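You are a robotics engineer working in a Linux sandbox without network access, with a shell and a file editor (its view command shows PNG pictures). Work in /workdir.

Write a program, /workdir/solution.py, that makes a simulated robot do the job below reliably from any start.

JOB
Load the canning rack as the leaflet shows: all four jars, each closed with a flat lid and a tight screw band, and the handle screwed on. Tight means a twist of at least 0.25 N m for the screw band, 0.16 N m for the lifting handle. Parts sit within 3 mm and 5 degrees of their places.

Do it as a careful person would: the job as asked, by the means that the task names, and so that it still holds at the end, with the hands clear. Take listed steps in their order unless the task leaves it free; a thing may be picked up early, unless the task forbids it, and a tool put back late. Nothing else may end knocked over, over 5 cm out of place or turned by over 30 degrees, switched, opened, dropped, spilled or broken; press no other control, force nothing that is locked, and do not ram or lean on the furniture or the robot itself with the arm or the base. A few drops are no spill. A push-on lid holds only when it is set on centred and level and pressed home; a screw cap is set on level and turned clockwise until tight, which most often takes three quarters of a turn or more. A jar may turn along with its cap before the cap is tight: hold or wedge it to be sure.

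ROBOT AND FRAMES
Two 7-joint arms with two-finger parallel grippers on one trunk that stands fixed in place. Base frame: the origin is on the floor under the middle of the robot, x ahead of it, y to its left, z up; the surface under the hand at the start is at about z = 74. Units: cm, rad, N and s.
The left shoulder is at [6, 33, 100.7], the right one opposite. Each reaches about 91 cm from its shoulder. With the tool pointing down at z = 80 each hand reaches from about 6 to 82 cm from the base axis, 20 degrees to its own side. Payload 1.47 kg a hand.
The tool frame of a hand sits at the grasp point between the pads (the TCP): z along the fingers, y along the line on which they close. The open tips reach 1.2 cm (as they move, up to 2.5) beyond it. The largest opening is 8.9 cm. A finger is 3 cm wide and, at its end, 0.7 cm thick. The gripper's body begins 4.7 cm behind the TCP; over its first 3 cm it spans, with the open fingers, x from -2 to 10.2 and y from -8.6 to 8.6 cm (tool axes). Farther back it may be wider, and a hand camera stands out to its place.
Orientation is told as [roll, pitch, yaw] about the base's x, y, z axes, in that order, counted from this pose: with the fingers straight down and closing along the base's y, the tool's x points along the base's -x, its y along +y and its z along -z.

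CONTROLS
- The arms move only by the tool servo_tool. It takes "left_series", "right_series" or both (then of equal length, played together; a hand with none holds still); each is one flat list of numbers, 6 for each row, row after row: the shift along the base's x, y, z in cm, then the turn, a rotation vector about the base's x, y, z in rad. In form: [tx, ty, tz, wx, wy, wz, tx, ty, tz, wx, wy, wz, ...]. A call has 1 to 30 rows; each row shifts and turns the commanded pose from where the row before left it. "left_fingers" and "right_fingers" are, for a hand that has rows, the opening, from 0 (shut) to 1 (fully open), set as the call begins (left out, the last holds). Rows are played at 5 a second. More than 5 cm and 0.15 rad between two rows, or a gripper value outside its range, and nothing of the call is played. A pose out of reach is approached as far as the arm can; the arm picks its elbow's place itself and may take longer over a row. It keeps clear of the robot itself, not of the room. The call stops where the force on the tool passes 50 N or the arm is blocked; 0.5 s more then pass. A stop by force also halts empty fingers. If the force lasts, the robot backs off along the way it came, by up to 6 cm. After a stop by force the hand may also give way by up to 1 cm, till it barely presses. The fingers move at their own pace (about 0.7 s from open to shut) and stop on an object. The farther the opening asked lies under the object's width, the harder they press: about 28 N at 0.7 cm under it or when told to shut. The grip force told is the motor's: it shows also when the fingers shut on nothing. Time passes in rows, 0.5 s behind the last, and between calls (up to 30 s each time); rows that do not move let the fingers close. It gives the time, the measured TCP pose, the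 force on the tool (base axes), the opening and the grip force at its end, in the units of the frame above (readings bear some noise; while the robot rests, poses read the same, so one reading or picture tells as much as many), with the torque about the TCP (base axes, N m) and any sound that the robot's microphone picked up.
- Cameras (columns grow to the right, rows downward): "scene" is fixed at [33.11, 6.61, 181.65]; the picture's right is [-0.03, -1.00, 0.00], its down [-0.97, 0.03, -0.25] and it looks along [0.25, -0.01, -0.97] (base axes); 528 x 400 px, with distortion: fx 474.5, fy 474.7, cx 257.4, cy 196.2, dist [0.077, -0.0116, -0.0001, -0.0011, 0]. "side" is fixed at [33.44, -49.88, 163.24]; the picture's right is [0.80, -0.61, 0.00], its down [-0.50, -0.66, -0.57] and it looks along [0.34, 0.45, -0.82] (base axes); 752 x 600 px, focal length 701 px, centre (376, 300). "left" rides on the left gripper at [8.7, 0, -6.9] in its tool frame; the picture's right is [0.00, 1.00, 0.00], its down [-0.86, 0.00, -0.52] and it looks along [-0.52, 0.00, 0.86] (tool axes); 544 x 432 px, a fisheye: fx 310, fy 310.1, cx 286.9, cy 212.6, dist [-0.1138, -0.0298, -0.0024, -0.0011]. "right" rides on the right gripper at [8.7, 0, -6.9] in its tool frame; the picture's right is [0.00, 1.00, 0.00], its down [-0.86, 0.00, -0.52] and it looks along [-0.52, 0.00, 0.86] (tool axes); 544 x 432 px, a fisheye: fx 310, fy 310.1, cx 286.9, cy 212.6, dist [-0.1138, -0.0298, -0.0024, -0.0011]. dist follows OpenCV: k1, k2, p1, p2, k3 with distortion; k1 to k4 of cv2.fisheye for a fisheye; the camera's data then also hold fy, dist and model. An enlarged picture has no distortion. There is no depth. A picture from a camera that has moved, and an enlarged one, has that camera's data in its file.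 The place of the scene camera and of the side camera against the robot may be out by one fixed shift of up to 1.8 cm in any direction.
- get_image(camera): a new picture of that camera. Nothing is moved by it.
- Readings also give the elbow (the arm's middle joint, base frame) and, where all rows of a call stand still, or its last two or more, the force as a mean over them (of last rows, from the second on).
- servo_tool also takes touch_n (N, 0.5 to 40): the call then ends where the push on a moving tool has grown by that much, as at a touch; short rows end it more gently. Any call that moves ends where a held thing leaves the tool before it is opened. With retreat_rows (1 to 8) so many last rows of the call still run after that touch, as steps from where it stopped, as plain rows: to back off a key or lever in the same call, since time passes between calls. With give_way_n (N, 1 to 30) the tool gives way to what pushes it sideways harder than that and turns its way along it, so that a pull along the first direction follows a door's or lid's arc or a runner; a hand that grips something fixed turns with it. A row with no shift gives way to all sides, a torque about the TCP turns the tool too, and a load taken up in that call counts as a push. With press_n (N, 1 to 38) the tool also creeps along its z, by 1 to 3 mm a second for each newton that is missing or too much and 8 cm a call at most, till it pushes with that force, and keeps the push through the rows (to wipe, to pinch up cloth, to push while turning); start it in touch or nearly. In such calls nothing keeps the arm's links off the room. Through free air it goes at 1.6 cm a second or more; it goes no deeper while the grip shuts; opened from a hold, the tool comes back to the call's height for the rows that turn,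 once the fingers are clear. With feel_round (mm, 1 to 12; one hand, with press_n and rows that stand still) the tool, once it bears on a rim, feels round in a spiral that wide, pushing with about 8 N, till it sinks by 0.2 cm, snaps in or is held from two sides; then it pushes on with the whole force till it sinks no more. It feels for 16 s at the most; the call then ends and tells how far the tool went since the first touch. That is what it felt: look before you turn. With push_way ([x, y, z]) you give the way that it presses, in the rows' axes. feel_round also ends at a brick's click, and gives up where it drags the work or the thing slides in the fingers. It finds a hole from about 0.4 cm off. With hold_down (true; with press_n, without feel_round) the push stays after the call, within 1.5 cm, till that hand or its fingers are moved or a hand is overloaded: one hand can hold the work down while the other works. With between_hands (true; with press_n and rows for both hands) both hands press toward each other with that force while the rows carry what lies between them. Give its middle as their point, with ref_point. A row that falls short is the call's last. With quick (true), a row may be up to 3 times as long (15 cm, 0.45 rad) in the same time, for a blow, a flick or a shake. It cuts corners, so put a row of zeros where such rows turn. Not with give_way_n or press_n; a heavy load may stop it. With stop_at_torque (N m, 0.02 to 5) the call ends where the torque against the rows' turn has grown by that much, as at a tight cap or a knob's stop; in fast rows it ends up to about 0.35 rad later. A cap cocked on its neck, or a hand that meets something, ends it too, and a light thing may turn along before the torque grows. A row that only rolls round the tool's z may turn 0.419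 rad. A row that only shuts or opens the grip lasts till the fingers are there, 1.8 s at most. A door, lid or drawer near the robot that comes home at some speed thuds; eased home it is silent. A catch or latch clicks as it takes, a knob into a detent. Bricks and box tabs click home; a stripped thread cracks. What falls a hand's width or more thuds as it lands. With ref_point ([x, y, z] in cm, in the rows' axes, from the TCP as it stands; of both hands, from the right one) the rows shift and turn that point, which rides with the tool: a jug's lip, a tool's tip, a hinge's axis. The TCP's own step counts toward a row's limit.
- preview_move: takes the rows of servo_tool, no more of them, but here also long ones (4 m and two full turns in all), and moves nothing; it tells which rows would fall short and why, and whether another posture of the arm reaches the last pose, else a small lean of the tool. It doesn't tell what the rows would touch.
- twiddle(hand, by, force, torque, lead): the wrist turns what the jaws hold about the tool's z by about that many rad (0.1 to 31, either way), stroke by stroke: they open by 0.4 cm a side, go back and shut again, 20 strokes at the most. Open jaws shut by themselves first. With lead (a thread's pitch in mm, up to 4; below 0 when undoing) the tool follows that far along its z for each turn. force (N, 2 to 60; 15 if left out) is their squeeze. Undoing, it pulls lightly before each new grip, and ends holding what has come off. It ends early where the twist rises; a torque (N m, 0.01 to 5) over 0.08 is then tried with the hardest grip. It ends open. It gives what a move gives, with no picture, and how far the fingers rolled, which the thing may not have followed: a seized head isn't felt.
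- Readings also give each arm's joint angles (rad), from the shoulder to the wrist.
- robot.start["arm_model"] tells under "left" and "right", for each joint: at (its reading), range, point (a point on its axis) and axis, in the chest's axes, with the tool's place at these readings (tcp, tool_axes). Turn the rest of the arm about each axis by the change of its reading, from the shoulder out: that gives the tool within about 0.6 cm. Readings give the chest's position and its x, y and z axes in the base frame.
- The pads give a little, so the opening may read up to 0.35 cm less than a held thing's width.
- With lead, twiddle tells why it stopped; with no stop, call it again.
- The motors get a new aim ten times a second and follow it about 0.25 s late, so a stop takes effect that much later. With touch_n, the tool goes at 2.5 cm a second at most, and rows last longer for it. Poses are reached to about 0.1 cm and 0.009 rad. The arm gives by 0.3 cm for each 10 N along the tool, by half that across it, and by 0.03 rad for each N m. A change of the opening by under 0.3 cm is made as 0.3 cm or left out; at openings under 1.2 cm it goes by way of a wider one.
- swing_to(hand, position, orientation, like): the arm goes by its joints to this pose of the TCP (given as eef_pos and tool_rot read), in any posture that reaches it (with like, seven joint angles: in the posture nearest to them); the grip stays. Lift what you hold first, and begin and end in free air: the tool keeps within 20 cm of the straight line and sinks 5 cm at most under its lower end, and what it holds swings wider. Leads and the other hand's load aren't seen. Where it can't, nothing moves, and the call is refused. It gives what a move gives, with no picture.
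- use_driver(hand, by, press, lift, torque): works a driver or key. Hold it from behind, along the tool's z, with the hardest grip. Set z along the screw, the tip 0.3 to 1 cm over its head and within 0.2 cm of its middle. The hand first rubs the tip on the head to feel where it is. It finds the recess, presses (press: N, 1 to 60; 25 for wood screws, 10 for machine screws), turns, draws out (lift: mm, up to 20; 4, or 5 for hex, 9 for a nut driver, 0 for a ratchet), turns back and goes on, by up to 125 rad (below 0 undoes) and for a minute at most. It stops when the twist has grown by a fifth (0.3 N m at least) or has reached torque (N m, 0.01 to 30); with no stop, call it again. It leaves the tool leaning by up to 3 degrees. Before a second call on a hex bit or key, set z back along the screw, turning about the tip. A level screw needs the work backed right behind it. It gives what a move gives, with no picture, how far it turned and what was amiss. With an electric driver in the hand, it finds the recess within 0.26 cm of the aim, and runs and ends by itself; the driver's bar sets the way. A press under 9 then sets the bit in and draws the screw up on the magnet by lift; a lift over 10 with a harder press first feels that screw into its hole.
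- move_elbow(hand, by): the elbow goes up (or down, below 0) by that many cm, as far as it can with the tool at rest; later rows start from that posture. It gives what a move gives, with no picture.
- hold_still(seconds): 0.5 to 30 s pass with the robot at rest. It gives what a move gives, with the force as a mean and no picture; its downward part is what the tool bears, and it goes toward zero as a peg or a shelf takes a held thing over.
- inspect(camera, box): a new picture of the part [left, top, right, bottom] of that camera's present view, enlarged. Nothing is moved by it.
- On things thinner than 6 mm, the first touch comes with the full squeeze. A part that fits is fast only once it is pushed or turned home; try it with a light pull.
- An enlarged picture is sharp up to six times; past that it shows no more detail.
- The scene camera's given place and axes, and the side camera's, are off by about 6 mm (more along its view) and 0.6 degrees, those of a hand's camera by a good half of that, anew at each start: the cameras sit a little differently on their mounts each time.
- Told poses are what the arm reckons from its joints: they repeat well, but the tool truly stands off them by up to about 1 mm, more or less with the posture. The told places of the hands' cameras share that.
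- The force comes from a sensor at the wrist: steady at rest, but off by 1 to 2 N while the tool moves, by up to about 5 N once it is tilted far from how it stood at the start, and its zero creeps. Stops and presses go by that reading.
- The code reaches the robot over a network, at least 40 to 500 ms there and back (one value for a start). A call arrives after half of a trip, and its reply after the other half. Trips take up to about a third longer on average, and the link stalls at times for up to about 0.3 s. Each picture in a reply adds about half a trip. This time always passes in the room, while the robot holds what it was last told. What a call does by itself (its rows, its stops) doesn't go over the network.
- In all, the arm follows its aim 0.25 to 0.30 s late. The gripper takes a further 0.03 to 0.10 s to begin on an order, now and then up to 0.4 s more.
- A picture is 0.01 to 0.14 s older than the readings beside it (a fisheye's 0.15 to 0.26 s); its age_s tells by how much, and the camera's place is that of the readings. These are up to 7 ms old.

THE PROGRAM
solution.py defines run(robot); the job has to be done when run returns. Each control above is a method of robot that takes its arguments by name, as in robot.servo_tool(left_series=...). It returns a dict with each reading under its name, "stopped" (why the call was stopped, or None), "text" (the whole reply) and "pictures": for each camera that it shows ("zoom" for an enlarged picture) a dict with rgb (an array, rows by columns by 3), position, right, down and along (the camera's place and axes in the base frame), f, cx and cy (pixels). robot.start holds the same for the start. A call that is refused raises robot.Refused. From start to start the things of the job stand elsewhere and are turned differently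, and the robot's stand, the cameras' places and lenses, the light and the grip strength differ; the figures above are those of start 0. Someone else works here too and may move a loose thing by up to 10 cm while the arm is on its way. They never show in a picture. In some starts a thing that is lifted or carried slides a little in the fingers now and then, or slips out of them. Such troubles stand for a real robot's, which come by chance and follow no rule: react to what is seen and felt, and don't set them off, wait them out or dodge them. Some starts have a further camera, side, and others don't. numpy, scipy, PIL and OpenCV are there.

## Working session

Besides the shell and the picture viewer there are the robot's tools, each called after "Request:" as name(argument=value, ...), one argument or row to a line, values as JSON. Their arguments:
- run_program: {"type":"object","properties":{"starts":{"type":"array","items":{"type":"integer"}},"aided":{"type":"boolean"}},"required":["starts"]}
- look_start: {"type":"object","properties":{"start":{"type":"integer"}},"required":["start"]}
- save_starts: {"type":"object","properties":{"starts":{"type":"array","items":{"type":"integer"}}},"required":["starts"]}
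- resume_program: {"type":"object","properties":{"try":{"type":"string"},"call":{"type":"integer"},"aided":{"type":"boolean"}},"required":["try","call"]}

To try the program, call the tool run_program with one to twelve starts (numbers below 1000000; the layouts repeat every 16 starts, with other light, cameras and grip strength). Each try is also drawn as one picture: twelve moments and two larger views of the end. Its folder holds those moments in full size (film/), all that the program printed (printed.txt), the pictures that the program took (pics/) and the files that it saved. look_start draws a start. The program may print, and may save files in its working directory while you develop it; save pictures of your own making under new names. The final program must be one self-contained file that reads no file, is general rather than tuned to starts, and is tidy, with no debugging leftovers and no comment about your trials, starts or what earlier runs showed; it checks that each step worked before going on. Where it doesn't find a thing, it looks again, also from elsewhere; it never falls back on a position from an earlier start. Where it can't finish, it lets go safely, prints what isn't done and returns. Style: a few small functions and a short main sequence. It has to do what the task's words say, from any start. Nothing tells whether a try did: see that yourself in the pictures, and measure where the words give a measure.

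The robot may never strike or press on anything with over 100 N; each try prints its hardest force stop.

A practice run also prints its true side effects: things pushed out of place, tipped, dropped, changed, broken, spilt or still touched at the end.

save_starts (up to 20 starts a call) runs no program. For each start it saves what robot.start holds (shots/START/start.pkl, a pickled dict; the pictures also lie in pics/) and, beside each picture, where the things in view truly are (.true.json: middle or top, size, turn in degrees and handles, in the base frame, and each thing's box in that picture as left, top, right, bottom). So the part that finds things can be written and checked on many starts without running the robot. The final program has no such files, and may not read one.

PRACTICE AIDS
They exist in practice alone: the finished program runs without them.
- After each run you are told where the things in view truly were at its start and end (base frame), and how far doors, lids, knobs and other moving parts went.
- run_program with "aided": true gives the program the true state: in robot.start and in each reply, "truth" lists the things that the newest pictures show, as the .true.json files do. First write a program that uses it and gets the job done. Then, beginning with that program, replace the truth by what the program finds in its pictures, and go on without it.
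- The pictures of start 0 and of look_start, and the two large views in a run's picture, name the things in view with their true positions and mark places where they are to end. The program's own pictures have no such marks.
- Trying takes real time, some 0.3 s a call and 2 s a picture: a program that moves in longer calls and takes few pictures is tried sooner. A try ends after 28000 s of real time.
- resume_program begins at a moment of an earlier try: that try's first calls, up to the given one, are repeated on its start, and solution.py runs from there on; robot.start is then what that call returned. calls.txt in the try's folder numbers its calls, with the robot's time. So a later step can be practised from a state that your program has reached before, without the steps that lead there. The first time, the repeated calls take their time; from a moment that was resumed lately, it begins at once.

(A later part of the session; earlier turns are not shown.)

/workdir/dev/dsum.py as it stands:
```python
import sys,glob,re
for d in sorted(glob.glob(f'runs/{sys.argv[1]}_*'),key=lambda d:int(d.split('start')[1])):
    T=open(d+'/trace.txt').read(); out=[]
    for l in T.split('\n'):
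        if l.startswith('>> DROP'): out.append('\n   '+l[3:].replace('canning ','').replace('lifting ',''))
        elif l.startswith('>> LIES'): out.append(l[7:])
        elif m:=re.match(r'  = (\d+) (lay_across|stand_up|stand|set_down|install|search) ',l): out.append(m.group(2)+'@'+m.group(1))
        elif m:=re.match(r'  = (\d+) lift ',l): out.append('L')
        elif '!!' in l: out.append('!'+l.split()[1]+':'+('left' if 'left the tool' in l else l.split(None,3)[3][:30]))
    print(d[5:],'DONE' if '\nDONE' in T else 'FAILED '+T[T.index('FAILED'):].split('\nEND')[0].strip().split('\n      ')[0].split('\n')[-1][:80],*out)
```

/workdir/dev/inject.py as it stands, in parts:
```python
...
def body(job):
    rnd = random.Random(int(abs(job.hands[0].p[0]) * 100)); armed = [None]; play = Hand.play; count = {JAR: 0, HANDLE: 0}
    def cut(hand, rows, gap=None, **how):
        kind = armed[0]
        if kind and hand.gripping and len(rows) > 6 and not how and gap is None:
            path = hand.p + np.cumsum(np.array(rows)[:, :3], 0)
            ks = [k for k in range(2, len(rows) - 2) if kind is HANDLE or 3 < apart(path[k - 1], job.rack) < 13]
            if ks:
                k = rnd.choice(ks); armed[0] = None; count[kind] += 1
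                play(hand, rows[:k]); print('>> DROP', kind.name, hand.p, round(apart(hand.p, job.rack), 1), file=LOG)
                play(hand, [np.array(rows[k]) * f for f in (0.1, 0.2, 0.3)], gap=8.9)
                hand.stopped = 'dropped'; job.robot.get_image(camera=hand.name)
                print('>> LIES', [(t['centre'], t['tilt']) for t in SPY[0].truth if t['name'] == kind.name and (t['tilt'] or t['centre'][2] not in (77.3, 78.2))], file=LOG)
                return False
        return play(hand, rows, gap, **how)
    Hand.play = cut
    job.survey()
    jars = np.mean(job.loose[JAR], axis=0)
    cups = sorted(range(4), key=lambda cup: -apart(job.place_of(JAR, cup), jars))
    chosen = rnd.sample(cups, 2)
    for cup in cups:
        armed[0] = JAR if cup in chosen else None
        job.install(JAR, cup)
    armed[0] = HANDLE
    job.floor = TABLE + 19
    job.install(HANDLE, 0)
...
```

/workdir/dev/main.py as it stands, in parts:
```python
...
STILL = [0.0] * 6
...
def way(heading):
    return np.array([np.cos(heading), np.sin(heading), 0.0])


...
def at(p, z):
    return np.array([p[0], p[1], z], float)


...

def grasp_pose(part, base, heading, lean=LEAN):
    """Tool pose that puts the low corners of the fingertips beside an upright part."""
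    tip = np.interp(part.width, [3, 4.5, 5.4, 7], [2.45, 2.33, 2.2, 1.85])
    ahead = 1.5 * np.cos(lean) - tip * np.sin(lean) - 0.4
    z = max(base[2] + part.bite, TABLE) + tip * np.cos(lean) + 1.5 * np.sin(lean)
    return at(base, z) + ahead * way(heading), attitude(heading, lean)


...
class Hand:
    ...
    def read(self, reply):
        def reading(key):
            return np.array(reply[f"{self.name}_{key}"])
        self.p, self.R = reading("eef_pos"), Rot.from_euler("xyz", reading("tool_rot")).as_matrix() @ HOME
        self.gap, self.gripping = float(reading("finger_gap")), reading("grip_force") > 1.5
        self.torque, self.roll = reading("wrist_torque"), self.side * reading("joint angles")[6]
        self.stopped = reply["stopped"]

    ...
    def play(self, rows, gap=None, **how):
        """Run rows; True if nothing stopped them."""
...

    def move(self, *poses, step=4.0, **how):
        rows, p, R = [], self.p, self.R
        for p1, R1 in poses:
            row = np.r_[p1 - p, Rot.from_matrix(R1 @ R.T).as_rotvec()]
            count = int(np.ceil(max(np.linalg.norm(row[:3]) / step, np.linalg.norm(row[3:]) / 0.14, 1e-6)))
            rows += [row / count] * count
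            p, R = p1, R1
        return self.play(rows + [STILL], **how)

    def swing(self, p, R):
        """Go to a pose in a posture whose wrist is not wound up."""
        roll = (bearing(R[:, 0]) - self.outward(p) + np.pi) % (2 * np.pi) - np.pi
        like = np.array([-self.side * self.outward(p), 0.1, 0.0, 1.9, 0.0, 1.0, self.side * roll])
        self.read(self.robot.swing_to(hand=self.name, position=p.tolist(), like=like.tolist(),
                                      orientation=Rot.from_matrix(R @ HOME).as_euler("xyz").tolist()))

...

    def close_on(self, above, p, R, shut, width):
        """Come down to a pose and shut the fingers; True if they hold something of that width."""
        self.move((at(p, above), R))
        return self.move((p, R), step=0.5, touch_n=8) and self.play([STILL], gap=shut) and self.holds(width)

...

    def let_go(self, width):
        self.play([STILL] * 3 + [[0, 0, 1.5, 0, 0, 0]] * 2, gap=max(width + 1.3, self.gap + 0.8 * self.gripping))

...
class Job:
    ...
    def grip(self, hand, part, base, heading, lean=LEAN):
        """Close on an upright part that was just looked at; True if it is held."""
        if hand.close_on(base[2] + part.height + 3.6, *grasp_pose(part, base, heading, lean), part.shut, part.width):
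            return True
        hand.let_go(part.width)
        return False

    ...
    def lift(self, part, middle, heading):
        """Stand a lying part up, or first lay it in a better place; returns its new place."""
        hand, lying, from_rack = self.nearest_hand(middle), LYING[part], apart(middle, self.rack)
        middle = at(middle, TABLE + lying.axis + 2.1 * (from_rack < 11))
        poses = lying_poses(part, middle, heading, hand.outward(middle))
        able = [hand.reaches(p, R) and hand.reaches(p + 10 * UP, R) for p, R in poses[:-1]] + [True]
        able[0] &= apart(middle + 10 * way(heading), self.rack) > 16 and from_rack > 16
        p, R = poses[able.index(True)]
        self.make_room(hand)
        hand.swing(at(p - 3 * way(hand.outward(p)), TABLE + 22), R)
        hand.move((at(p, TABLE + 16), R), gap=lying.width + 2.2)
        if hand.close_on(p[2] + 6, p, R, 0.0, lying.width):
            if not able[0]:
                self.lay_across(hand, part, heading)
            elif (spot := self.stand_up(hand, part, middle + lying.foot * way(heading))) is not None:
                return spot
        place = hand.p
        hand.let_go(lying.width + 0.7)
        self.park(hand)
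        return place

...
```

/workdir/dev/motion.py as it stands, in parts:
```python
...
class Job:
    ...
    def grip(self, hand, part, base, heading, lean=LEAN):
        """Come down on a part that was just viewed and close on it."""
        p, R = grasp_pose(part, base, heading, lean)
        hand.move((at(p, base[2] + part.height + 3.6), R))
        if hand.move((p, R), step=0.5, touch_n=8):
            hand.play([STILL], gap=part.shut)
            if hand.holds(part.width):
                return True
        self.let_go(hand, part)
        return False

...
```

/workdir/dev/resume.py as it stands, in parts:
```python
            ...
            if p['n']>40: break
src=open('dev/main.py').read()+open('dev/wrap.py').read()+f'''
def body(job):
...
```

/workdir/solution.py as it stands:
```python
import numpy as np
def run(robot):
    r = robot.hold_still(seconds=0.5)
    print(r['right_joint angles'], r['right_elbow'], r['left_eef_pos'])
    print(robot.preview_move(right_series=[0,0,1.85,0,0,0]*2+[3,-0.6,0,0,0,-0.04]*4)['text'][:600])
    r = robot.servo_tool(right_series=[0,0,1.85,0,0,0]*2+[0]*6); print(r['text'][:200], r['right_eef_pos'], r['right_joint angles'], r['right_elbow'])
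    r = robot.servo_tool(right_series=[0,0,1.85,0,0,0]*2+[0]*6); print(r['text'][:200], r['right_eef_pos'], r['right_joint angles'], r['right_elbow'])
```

```bash
cd /workdir && python3 - <<'E'
s=open('dev/main.py').read()
def rep(a,b):
    global s
    assert s.count(a)==1,(s.count(a),a); s=s.replace(a,b)
def block(start,end,new):
    global s
    i=s.index(start); j=s.index(end,i); s=s[:i]+new+s[j:]
block('    def move(self, *poses','    def swing(','''    def move(self, *poses, step=4.0, **how):
        """Go through the poses, and on from the nearest one if the arm falls behind; True if nothing stopped it."""
        for _ in range(3):
            if not self.play(rows_through([(self.p, self.R), *poses], step), **how):
                return False
            distances = [np.linalg.norm(p - self.p) for p, _ in poses]
            if distances[-1] < 1:
                break
            poses = poses[np.argmin(distances):]
        return True

''')
rep('''def grasp_pose(part, base''','''def rows_through(poses, step):
    """Rows for servo_tool that lead from the first pose through the others and come to rest."""
    rows = []
    for (p0, R0), (p1, R1) in zip(poses, poses[1:]):
        row = np.r_[p1 - p0, Rot.from_matrix(R1 @ R0.T).as_rotvec()]
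        count = int(np.ceil(max(np.linalg.norm(row[:3]) / step, np.linalg.norm(row[3:]) / 0.14, 1e-6)))
        rows += [row / count] * count
    return rows + [STILL]


def grasp_pose(part, base''')
block('    def close_on(','    def let_go(','''    def close_on(self, above, p, R, shut):
        """Come down to a pose and shut the fingers; True if nothing was in the way."""
        self.move((at(p, above), R))
        return self.move((p, R), step=0.5, touch_n=8) and self.play([STILL], gap=shut)

    def holds(self, width, slack=0.4):
        return self.gripping and width - 0.4 < self.gap < width + slack

''')
rep('''        if hand.close_on(base[2] + part.height + 3.6, *grasp_pose(part, base, heading, lean), part.shut, part.width):
            return True
''','''        p, R = grasp_pose(part, base, heading, lean)
        if hand.close_on(base[2] + part.height + 3.6, p, R, part.shut) and hand.holds(part.width):
            return True
''')
rep('''        if hand.close_on(p[2] + 6, p, R, 0.0, lying.width):
            if not able[0]:
''','''        if hand.close_on(p[2] + 6, p, R, 0.0) and hand.holds(lying.width, slack=1.4):
            if not (able[0] and hand.holds(lying.width)):
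''')
open('dev/main.py','w').write(s)
E
awk 'length>120{print FILENAME": "FNR": "length}' dev/main.py; sed -i 's/rnd = random.Random(int(abs(job.hands\[0\].p\[0\]) \* 100))/rnd = random.Random(int(abs(job.hands[0].p[0]) * 100) + 7)/' dev/inject.py; cat dev/main.py dev/wrap.py dev/inject.py > solution.py
```

```text
(no output)
```

Request:
run_program(
  starts=[1,2,4,8,11,13,14,15],
  aided=true,
)

```text
start 1: the program ran to its end; ended at 435 s after 209 calls; force stops 0; side effects: none; picture: runs/038_start1/film.png
truly, at the start (base frame, cm): canning rack middle [71.7, -4.6, 75.4], turned 100.0 degrees; canning jar middle [60.3, 12.9, 77.3], turned -52.0 degrees; flat lid middle [51.5, 3.6, 76.2], turned -95.0 degrees; canning jar middle [72.8, 34.1, 77.3], turned -32.0 degrees; flat lid middle [50.8, -4.4, 76.2], turned -95.0 degrees; canning jar middle [60.9, 25.0, 77.3], turned 80.0 degrees; flat lid middle [50.0, -12.3, 76.2], turned -95.0 degrees; canning jar middle [81.0, 12.5, 77.3], turned 159.0 degrees; flat lid middle [49.3, -20.3, 76.2], turned -95.0 degrees; screw band middle [61.6, -25.6, 74.7], turned 8.0 degrees; screw band middle [60.9, -36.5, 74.7], turned -91.0 degrees; screw band middle [76.2, -25.4, 74.7], turned 98.0 degrees; screw band middle [78.9, -38.1, 74.7], turned -98.0 degrees; lifting handle middle [63.9, -41.7, 75.7], turned 55.0 degrees; lid stand middle [50.4, -8.4, 75.0], turned -95.0 degrees
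truly, at the end (base frame, cm): canning rack middle [71.8, -4.6, 75.4], turned 100.0 degrees; canning jar middle [66.4, -0.9, 78.2], turned 7.0 degrees; flat lid middle [51.5, 3.6, 76.2], turned -95.0 degrees; canning jar middle [75.6, 0.7, 78.2], turned -59.0 degrees; flat lid middle [50.8, -4.4, 76.2], turned -95.0 degrees; canning jar middle [77.3, -8.4, 78.2], turned -55.0 degrees; flat lid middle [50.0, -12.3, 76.2], turned -95.0 degrees; canning jar middle [68.1, -10.1, 78.2], turned 140.0 degrees; flat lid middle [49.3, -20.3, 76.2], turned -95.0 degrees; screw band middle [61.6, -25.6, 74.7], turned 8.0 degrees; screw band middle [60.9, -36.5, 74.7], turned -91.0 degrees; screw band middle [76.2, -25.4, 74.7], turned 98.0 degrees; screw band middle [78.9, -38.1, 74.7], turned -98.0 degrees; lifting handle middle [71.8, -4.6, 82.0], turned 164.0 degrees
DONE 206

start 2: the program ran to its end; ended at 463 s after 230 calls; force stops 0; side effects: none; picture: runs/038_start2/film.png
truly, at the start (base frame, cm): canning rack middle [70.7, 2.4, 75.4], turned 174.0 degrees; canning jar middle [88.1, 30.2, 77.3], turned 174.0 degrees; flat lid middle [51.3, 19.0, 76.2], turned -91.0 degrees; canning jar middle [62.2, 18.6, 77.3], turned -87.0 degrees; flat lid middle [51.1, 11.0, 76.2], turned -91.0 degrees; canning jar middle [78.3, 26.1, 77.3], turned -52.0 degrees; flat lid middle [50.9, 3.0, 76.2], turned -91.0 degrees; canning jar middle [55.8, 28.1, 77.3], turned -81.0 degrees; flat lid middle [50.7, -5.0, 76.2], turned -91.0 degrees; screw band middle [76.5, -22.7, 74.7], turned 87.0 degrees; screw band middle [66.0, -23.8, 74.7], turned 171.0 degrees; screw band middle [59.6, -13.8, 74.7], turned -177.0 degrees; screw band middle [55.2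, -40.7, 74.7], turned -48.0 degrees; lifting handle middle [45.3, -20.2, 75.7], turned -160.0 degrees; lid stand middle [51.0, 7.0, 75.0], turned -91.0 degrees
truly, at the end (base frame, cm): canning rack middle [70.7, 2.4, 75.4], turned 174.0 degrees; canning jar middle [75.8, 6.4, 78.2], turned 154.0 degrees; flat lid middle [51.4, 18.6, 76.2], turned -91.0 degrees; canning jar middle [74.9, -2.7, 78.2], turned -102.0 degrees; flat lid middle [50.7, 11.0, 76.2], turned -94.0 degrees; canning jar middle [65.6, -1.8, 78.2], turned -87.0 degrees; flat lid middle [49.7, 5.0, 75.6], turned -114.0 degrees; canning jar middle [66.6, 7.5, 78.2], turned -111.0 degrees; flat lid middle [51.0, -5.3, 76.2], turned -90.0 degrees; screw band middle [76.5, -22.7, 74.7], turned 87.0 degrees; screw band middle [66.0, -23.8, 74.7], turned 171.0 degrees; screw band middle [59.6, -13.8, 74.7], turned -177.0 degrees; screw band middle [55.2, -40.7, 74.7], turned -48.0 degrees; lifting handle middle [50.5, 7.4, 75.6], turned 122.0 degrees
FAILED 229 Trouble('a lifting handle could not be stood up')

start 4: the program ran to its end; ended at 456 s after 221 calls; force stops 0; side effects: none; picture: runs/038_start4/film.png
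truly, at the start (base frame, cm): canning rack middle [73.3, -14.2, 75.4], turned -92.0 degrees; canning jar middle [73.2, 2.3, 77.3], turned 119.0 degrees; flat lid middle [51.7, 5.3, 76.2], turned -108.0 degrees; canning jar middle [61.5, 30.6, 77.3], turned 140.0 degrees; flat lid middle [49.2, -2.3, 76.2], turned -108.0 degrees; canning jar middle [63.5, 11.5, 77.3], turned 137.0 degrees; flat lid middle [46.7, -9.9, 76.2], turned -108.0 degrees; canning jar middle [46.0, 15.9, 77.3], turned 52.0 degrees; flat lid middle [44.2, -17.5, 76.2], turned -108.0 degrees; screw band middle [58.4, -46.5, 74.7], turned 15.0 degrees; screw band middle [64.1, -31.8, 74.7], turned -16.0 degrees; screw band middle [74.0, -29.9, 74.7], turned -85.0 degrees; screw band middle [89.7, -40.0, 74.7], turned 28.0 degrees; lifting handle middle [46.7, -35.9, 75.7], turned -46.0 degrees; lid stand middle [48.0, -6.1, 75.0], turned -108.0 degrees
truly, at the end (base frame, cm): canning rack middle [73.3, -14.2, 75.4], turned -92.0 degrees; canning jar middle [68.5, -18.6, 78.2], turned -83.0 degrees; flat lid middle [51.7, 5.3, 76.2], turned -108.0 degrees; canning jar middle [78.2, -9.8, 78.2], turned 86.0 degrees; flat lid middle [49.2, -2.3, 76.2], turned -108.0 degrees; canning jar middle [77.8, -19.0, 78.2], turned 111.0 degrees; flat lid middle [46.7, -9.9, 76.2], turned -108.0 degrees; canning jar middle [68.9, -9.3, 78.2], turned 32.0 degrees; flat lid middle [44.2, -17.5, 76.2], turned -108.0 degrees; screw band middle [58.4, -46.5, 74.7], turned 15.0 degrees; screw band middle [64.1, -31.8, 74.7], turned -16.0 degrees; screw band middle [74.0, -29.9, 74.7], turned -85.0 degrees; screw band middle [89.7, -40.0, 74.7], turned 28.0 degrees; lifting handle middle [73.3, -14.2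, 82.0], turned -96.0 degrees
DONE 218

start 8: the program ran to its end; ended at 420 s after 182 calls; force stops 0; side effects: none; picture: runs/038_start8/film.png
truly, at the start (base frame, cm): canning rack middle [69.6, -6.1, 75.4], turned -82.0 degrees; canning jar middle [65.8, 10.8, 77.3], turned 148.0 degrees; flat lid middle [52.5, -2.7, 76.2], turned -92.0 degrees; canning jar middle [56.1, 23.0, 77.3], turned -11.0 degrees; flat lid middle [52.2, -10.7, 76.2], turned -92.0 degrees; canning jar middle [86.2, 20.6, 77.3], turned -97.0 degrees; flat lid middle [51.9, -18.7, 76.2], turned -92.0 degrees; canning jar middle [76.0, 18.3, 77.3], turned -29.0 degrees; flat lid middle [51.6, -26.7, 76.2], turned -92.0 degrees; screw band middle [76.4, -23.5, 74.7], turned 144.0 degrees; screw band middle [87.1, -41.2, 74.7], turned 59.0 degrees; screw band middle [42.6, -8.0, 74.7], turned 75.0 degrees; screw band middle [59.0, -35.3, 74.7], turned 86.0 degrees; lifting handle middle [67.7, -27.8, 75.7], turned -104.0 degrees; lid stand middle [52.0, -14.7, 75.0], turned -92.0 degrees
truly, at the end (base frame, cm): canning rack middle [69.9, -6.2, 75.4], turned -84.0 degrees; canning jar middle [65.7, -11.5, 78.2], turned 131.0 degrees; flat lid middle [52.5, -2.7, 76.2], turned -92.0 degrees; canning jar middle [74.1, -1.1, 78.2], turned -32.0 degrees; flat lid middle [52.2, -10.7, 76.2], turned -92.0 degrees; canning jar middle [75.0, -10.3, 78.2], turned -120.0 degrees; flat lid middle [51.9, -18.7, 76.2], turned -92.0 degrees; canning jar middle [64.8, -2.1, 78.2], turned -47.0 degrees; flat lid middle [51.6, -26.7, 76.2], turned -92.0 degrees; screw band middle [77.3, -23.5, 74.7], turned 145.0 degrees; screw band middle [87.1, -41.2, 74.7],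 turned 59.0 degrees; screw band middle [42.6, -8.0, 74.7], turned 75.0 degrees; screw band middle [59.0, -35.3, 74.7], turned 86.0 degrees; lifting handle middle [69.9, -6.2, 82.0], turned 92.0 degrees
DONE 179

start 11: the program ran to its end; ended at 445 s after 234 calls; force stops 0; side effects: none; picture: runs/038_start11/film.png
truly, at the start (base frame, cm): canning rack middle [72.6, -9.9, 75.4], turned 122.0 degrees; canning jar middle [39.9, -6.4, 77.3], turned -171.0 degrees; flat lid middle [48.3, 3.9, 76.2], turned -89.0 degrees; canning jar middle [55.1, 13.8, 77.3], turned 161.0 degrees; flat lid middle [48.5, -4.1, 76.2], turned -89.0 degrees; canning jar middle [68.5, 13.3, 77.3], turned -168.0 degrees; flat lid middle [48.7, -12.1, 76.2], turned -89.0 degrees; canning jar middle [80.3, 12.8, 77.3], turned -125.0 degrees; flat lid middle [48.8, -20.1, 76.2], turned -89.0 degrees; screw band middle [61.8, -29.7, 74.7], turned -11.0 degrees; screw band middle [66.7, -37.7, 74.7], turned -165.0 degrees; screw band middle [73.7, -48.6, 74.7], turned 84.0 degrees; screw band middle [80.4, -36.8, 74.7], turned -2.0 degrees; lifting handle middle [39.8, -34.6, 75.7], turned 53.0 degrees; lid stand middle [48.6, -8.1, 75.0], turned -89.0 degrees
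truly, at the end (base frame, cm): canning rack middle [72.7, -9.9, 75.4], turned 122.0 degrees; canning jar middle [66.3, -8.3, 78.2], turned 13.0 degrees; flat lid middle [48.3, 3.9, 76.2], turned -89.0 degrees; canning jar middle [74.2, -3.5, 78.2], turned 141.0 degrees; flat lid middle [48.5, -4.1, 76.2], turned -89.0 degrees; canning jar middle [79.1, -11.4, 78.2], turned 171.0 degrees; flat lid middle [48.7, -12.1, 76.2], turned -89.0 degrees; canning jar middle [71.1, -16.3, 78.2], turned 146.0 degrees; flat lid middle [48.2, -17.3, 75.5], turned -88.0 degrees; screw band middle [61.8, -29.8, 74.7], turned -11.0 degrees; screw band middle [66.7, -37.7, 74.7], turned -165.0 degrees; screw band middle [73.7, -48.6, 74.7], turned 84.0 degrees; screw band middle [80.4, -36.8, 74.7], turned -2.0 degrees; lifting handle middle [72.7, -9.9, 82.0], turned 61.0 degrees
DONE 231

start 13: the program ran to its end; ended at 525 s after 231 calls; force stops 0; side effects: none; picture: runs/038_start13/film.png
truly, at the start (base frame, cm): canning rack middle [74.3, -11.8, 75.4], turned 72.0 degrees; canning jar middle [59.9, 27.7, 77.3], turned -69.0 degrees; flat lid middle [57.2, 2.3, 76.2], turned -90.0 degrees; canning jar middle [70.7, 19.5, 77.3], turned 40.0 degrees; flat lid middle [57.3, -5.7, 76.2], turned -90.0 degrees; canning jar middle [80.3, 13.0, 77.3], turned -13.0 degrees; flat lid middle [57.3, -13.7, 76.2], turned -90.0 degrees; canning jar middle [44.9, 8.5, 77.3], turned 59.0 degrees; flat lid middle [57.3, -21.7, 76.2], turned -90.0 degrees; screw band middle [50.0, -16.0, 74.7], turned 95.0 degrees; screw band middle [75.9, -36.3, 74.7], turned 23.0 degrees; screw band middle [61.9, -50.0, 74.7], turned -151.0 degrees; screw band middle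 [87.7, -36.0, 74.7], turned 77.0 degrees; lifting handle middle [54.1, -36.7, 75.7], turned -76.0 degrees; lid stand middle [57.3, -9.7, 75.0], turned -90.0 degrees
truly, at the end (base frame, cm): canning rack middle [74.6, -11.6, 75.4], turned 67.0 degrees; canning jar middle [72.3, -5.5, 78.2], turned -94.0 degrees; flat lid middle [57.2, 2.3, 76.2], turned -90.0 degrees; canning jar middle [80.9, -9.1, 78.2], turned 18.0 degrees; flat lid middle [57.3, -5.7, 76.2], turned -90.0 degrees; canning jar middle [77.0, -17.9, 78.2], turned 39.0 degrees; flat lid middle [57.3, -13.7, 76.2], turned -90.0 degrees; canning jar middle [68.6, -14.1, 78.2], turned -68.0 degrees; flat lid middle [57.3, -21.7, 76.2], turned -90.0 degrees; screw band middle [50.0, -16.0, 74.7], turned 95.0 degrees; screw band middle [76.4, -36.4, 74.7], turned 21.0 degrees; screw band middle [61.9, -50.0, 74.7], turned -151.0 degrees; screw band middle [87.7, -36.0, 74.7], turned 77.0 degrees; lifting handle middle [74.6, -11.6, 82.0], turned 150.0 degrees
DONE 228

start 14: the program ran to its end; ended at 438 s after 221 calls; force stops 0; side effects: none; picture: runs/038_start14/film.png
truly, at the start (base frame, cm): canning rack middle [67.3, 3.4, 75.4], turned -88.0 degrees; canning jar middle [80.1, 25.0, 77.3], turned -8.0 degrees; flat lid middle [43.9, 20.4, 76.2], turned -73.0 degrees; canning jar middle [61.6, 20.5, 77.3], turned -173.0 degrees; flat lid middle [46.2, 12.8, 76.2], turned -73.0 degrees; canning jar middle [71.4, 23.5, 77.3], turned 103.0 degrees; flat lid middle [48.5, 5.1, 76.2], turned -73.0 degrees; canning jar middle [68.8, 36.1, 77.3], turned 70.0 degrees; flat lid middle [50.8, -2.6, 76.2], turned -73.0 degrees; screw band middle [49.3, -29.1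, 74.7], turned 52.0 degrees; screw band middle [77.6, -12.3, 74.7], turned 68.0 degrees; screw band middle [84.2, -23.2, 74.7], turned 118.0 degrees; screw band middle [61.7, -27.6, 74.7], turned 160.0 degrees; lifting handle middle [64.8, -17.8, 75.7], turned -170.0 degrees; lid stand middle [47.4, 8.9, 75.0], turned -73.0 degrees
truly, at the end (base frame, cm): canning rack middle [67.5, 3.3, 75.4], turned -89.0 degrees; canning jar middle [72.2, -1.3, 78.2], turned -29.0 degrees; flat lid middle [43.9, 20.4, 76.2], turned -73.0 degrees; canning jar middle [62.9, -1.5, 78.2], turned 167.0 degrees; flat lid middle [46.2, 12.8, 76.2], turned -73.0 degrees; canning jar middle [72.2, 8.0, 78.2], turned 171.0 degrees; flat lid middle [48.5, 5.1, 76.2], turned -73.0 degrees; canning jar middle [62.9, 7.9, 78.2], turned -12.0 degrees; flat lid middle [50.8, -2.6, 76.2], turned -73.0 degrees; screw band middle [49.3, -29.1, 74.7], turned 52.0 degrees; screw band middle [77.6, -12.3, 74.7], turned 68.0 degrees; screw band middle [84.2, -23.2, 74.7], turned 118.0 degrees; screw band middle [61.7, -27.6, 74.7], turned 160.0 degrees; lifting handle middle [67.5, 3.3, 82.0], turned -160.0 degrees
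DONE 218

start 15: the program ran to its end; ended at 395 s after 225 calls; force stops 0; side effects: none; picture: runs/038_start15/film.png
truly, at the start (base frame, cm): canning rack middle [72.9, 7.9, 75.4], turned 98.0 degrees; canning jar middle [77.0, 36.7, 77.3], turned 71.0 degrees; flat lid middle [53.8, 27.5, 76.2], turned -84.0 degrees; canning jar middle [64.7, 25.3, 77.3], turned -90.0 degrees; flat lid middle [54.6, 19.5, 76.2], turned -84.0 degrees; canning jar middle [60.1, 40.0, 77.3], turned 85.0 degrees; flat lid middle [55.4, 11.5, 76.2], turned -84.0 degrees; canning jar middle [43.0, 22.9, 77.3], turned 108.0 degrees; flat lid middle [56.1, 3.6, 76.2], turned -84.0 degrees; screw band middle [40.6, 9.6, 74.7], turned 61.0 degrees; screw band middle [69.7, -33.0, 74.7], turned -35.0 degrees; screw band middle [60.5, -9.0, 74.7], turned -180.0 degrees; screw band middle [85.9, -21.3, 74.7], turned -18.0 degrees; lifting handle middle [46.3, -8.4, 75.7], turned -25.0 degrees; lid stand middle [55.0, 15.5, 75.0], turned -84.0 degrees
truly, at the end (base frame, cm): canning rack middle [72.9, 7.9, 75.4], turned 98.0 degrees; canning jar middle [76.8, 13.2, 78.2], turned 53.0 degrees; flat lid middle [53.8, 27.5, 76.2], turned -84.0 degrees; canning jar middle [78.2, 4.0, 78.2], turned 147.0 degrees; flat lid middle [54.6, 19.5, 76.2], turned -84.0 degrees; canning jar middle [67.5, 11.8, 78.2], turned 37.0 degrees; flat lid middle [55.4, 11.5, 76.2], turned -84.0 degrees; canning jar middle [69.0, 2.7, 78.2], turned 98.0 degrees; flat lid middle [56.1, 3.6, 76.2], turned -84.0 degrees; screw band middle [40.6, 9.6, 74.7], turned 61.0 degrees; screw band middle [69.7, -33.0, 74.7], turned -35.0 degrees; screw band middle [60.5, -9.0, 74.7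], turned -180.0 degrees; screw band middle [85.9, -21.3, 74.7], turned -18.0 degrees; lifting handle middle [72.9, 7.9, 82.0], turned 57.0 degrees
DONE 222
```

```bash
cd /workdir; ls; ls dev; wc -l dev/main.py; python3 dev/dsum.py 038 | tail -80
```

```text
dev
pics
runs
shots
solution.py
start0
v
aid.py
base.py
cam.py
cups.py
data.py
drops.py
dsum.py
e1.py
e10.py
e11.py
e2.py
e3.py
e4.py
e5.py
e6.py
e7.py
e8.py
e9.py
fk.py
fp.py
ftfit.py
ftfit2.py
head.py
inject.py
lidstat.py
lj.py
m1.py
main.py
main_033.py
main_035.py
mont.py
motion.py
mounts.pkl
moved.py
offs.py
offs2.py
pre.py
r1.py
r2.py
r3.py
r4.py
r5.py
rackmove.py
resume.py
show.py
summ.py
truthjob.py
truthvis.py
twists.py
vis1.py
vis2.py
vis3.py
wrap.py
x1.py
x2.py
888 dev/main.py
038_start1 DONE search@20 search@21 search@22 
   DROP jar [64.48  0.31 83.25] 8.7  [([64.6, 0.2, 80.2], 0)] search@38 lay_across@47 L stand@52 install@66 
   DROP jar [72.19  1.88 83.23] 6.5  [([76.6, 18.2, 76.8], 90)] search@84 lay_across@93 L stand_up@108 L stand@110 install@124 install@136 install@150 search@153 
   DROP handle [60.9  13.16 89.86] 20.9  [([67.8, 18.8, 75.6], 91)] stand_up@164 L lay_across@176 L stand_up@191 L stand@193 install@206
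038_start2 FAILED     self.loose[part] += [self.stand(part, views)] if part in LYING else self.sea search@20 search@21 search@22 install@34 !42:left 
   DROP jar [75.57 20.07 83.25] 18.3  [] search@52 stand@54 install@66 install@78 
   DROP jar [63.05 12.22 83.22] 12.5  [] search@102 stand@104 install@116 search@119 
   DROP handle [45.12 -3.41 90.94] 26.2  [([50.4, 7.5, 75.6], 91)] stand_up@130 L L search@149 search@154 L search@167 L L search@192 L L L L
038_start4 DONE search@20 search@21 search@22 
   DROP jar [74.33 -3.02 83.25] 11.1  [([77.0, 0.5, 76.8], 90)] search@38 !46:left lay_across@46 L search@56 stand_up@69 L stand@71 install@85 search@90 stand@92 install@108 
   DROP jar [76.66 -6.72 83.16] 8.0  [([77.3, -7.7, 80.2], 0)] search@124 lay_across@133 L stand@138 install@152 install@164 search@167 
   DROP handle [ 68.53 -41.62  89.79] 28.0  [([78.1, -38.1, 75.7], 92)] stand_up@177 L lay_across@189 L stand_up@203 L stand@205 install@218
038_start8 DONE search@20 search@21 search@22 install@35 
   DROP jar [75.25 -7.47 83.24] 5.4  [([75.2, -7.4, 80.2], 0)] search@53 lay_across@62 L stand@67 install@79 
   DROP jar [62.24 -0.79 83.25] 9.4  [([62.2, -0.8, 80.2], 0)] search@97 lay_across@106 L stand@111 install@125 install@137 search@140 
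   DROP handle [ 67.46 -29.34  86.07] 23.2  [([69.9, -26.3, 75.6], 91)] stand_up@150 L stand_up@165 L stand@167 install@179
038_start11 DONE search@20 search@21 search@22 
   DROP jar [78.49 -8.36 83.2 ] 6.0  [([79.0, -12.6, 79.0], 54)] search@38 lay_across@47 L L L stand_up@81 L stand@85 install@97 install@109 install@121 
   DROP jar [60.76 -7.48 83.19] 12.1  [([59.2, -3.6, 76.8], 90)] search@137 lay_across@146 L stand_up@161 L stand@163 install@177 search@180 
   DROP handle [ 56.1  -36.01  89.8 ] 30.9 !189:heard: thud  [([58.7, -16.0, 75.6], 91)] stand_up@190 L lay_across@202 L stand_up@216 L stand@218 install@231
038_start13 DONE search@20 search@21 search@22 
   DROP jar [77.86 -4.06 83.24] 8.6  [([79.1, -1.3, 77.9], 16)] search@38 stand@40 search@56 lay_across@65 L stand@72 !78:left search@85 stand@87 install@100 
   DROP jar [ 66.33 -11.82  83.23] 8.3  [([66.3, -12.0, 80.2], 0)] search@116 lay_across@125 L stand@130 install@144 install@156 install@170 search@173 
   DROP handle [ 62.41 -35.9   92.13] 27.1  [([73.3, -37.2, 76.5], 85)] stand_up@183 L search@190 lay_across@199 L stand_up@214 L stand@216 install@228
038_start14 DONE search@20 search@21 search@22 install@34 
   DROP jar [72.1   1.68 83.27] 5.1  [([72.1, 1.5, 80.2], 0)] search@50 lay_across@59 L stand@64 search@78 lay_across@89 L stand_up@103 L stand@107 install@121 
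   DROP jar [63.4  10.83 83.23] 8.6  [([63.4, 10.7, 80.2], 0)] search@137 lay_across@146 L stand@151 install@163 install@175 search@178 
   DROP handle [ 54.36 -20.36  89.  ] 27.1 !187:heard: thud  [([48.6, -21.0, 75.7], 92)] stand_up@188 L stand_up@202 L stand@206 install@218
038_start15 DONE search@20 search@21 search@22 
   DROP jar [70.64 15.89 83.12] 8.2  [([68.8, 29.5, 76.8], 90)] search@38 L L L L L L L stand_up@112 L stand@114 install@126 install@138 install@150 
   DROP jar [65.64 17.37 83.31] 11.9  [] search@166 stand@168 install@180 search@183 
   DROP handle [48.66 -8.64 87.56] 29.2 !192:heard: thud  [([46.2, -4.1, 75.7], 92)] stand_up@193 L stand_up@207 L stand@209 install@222
```

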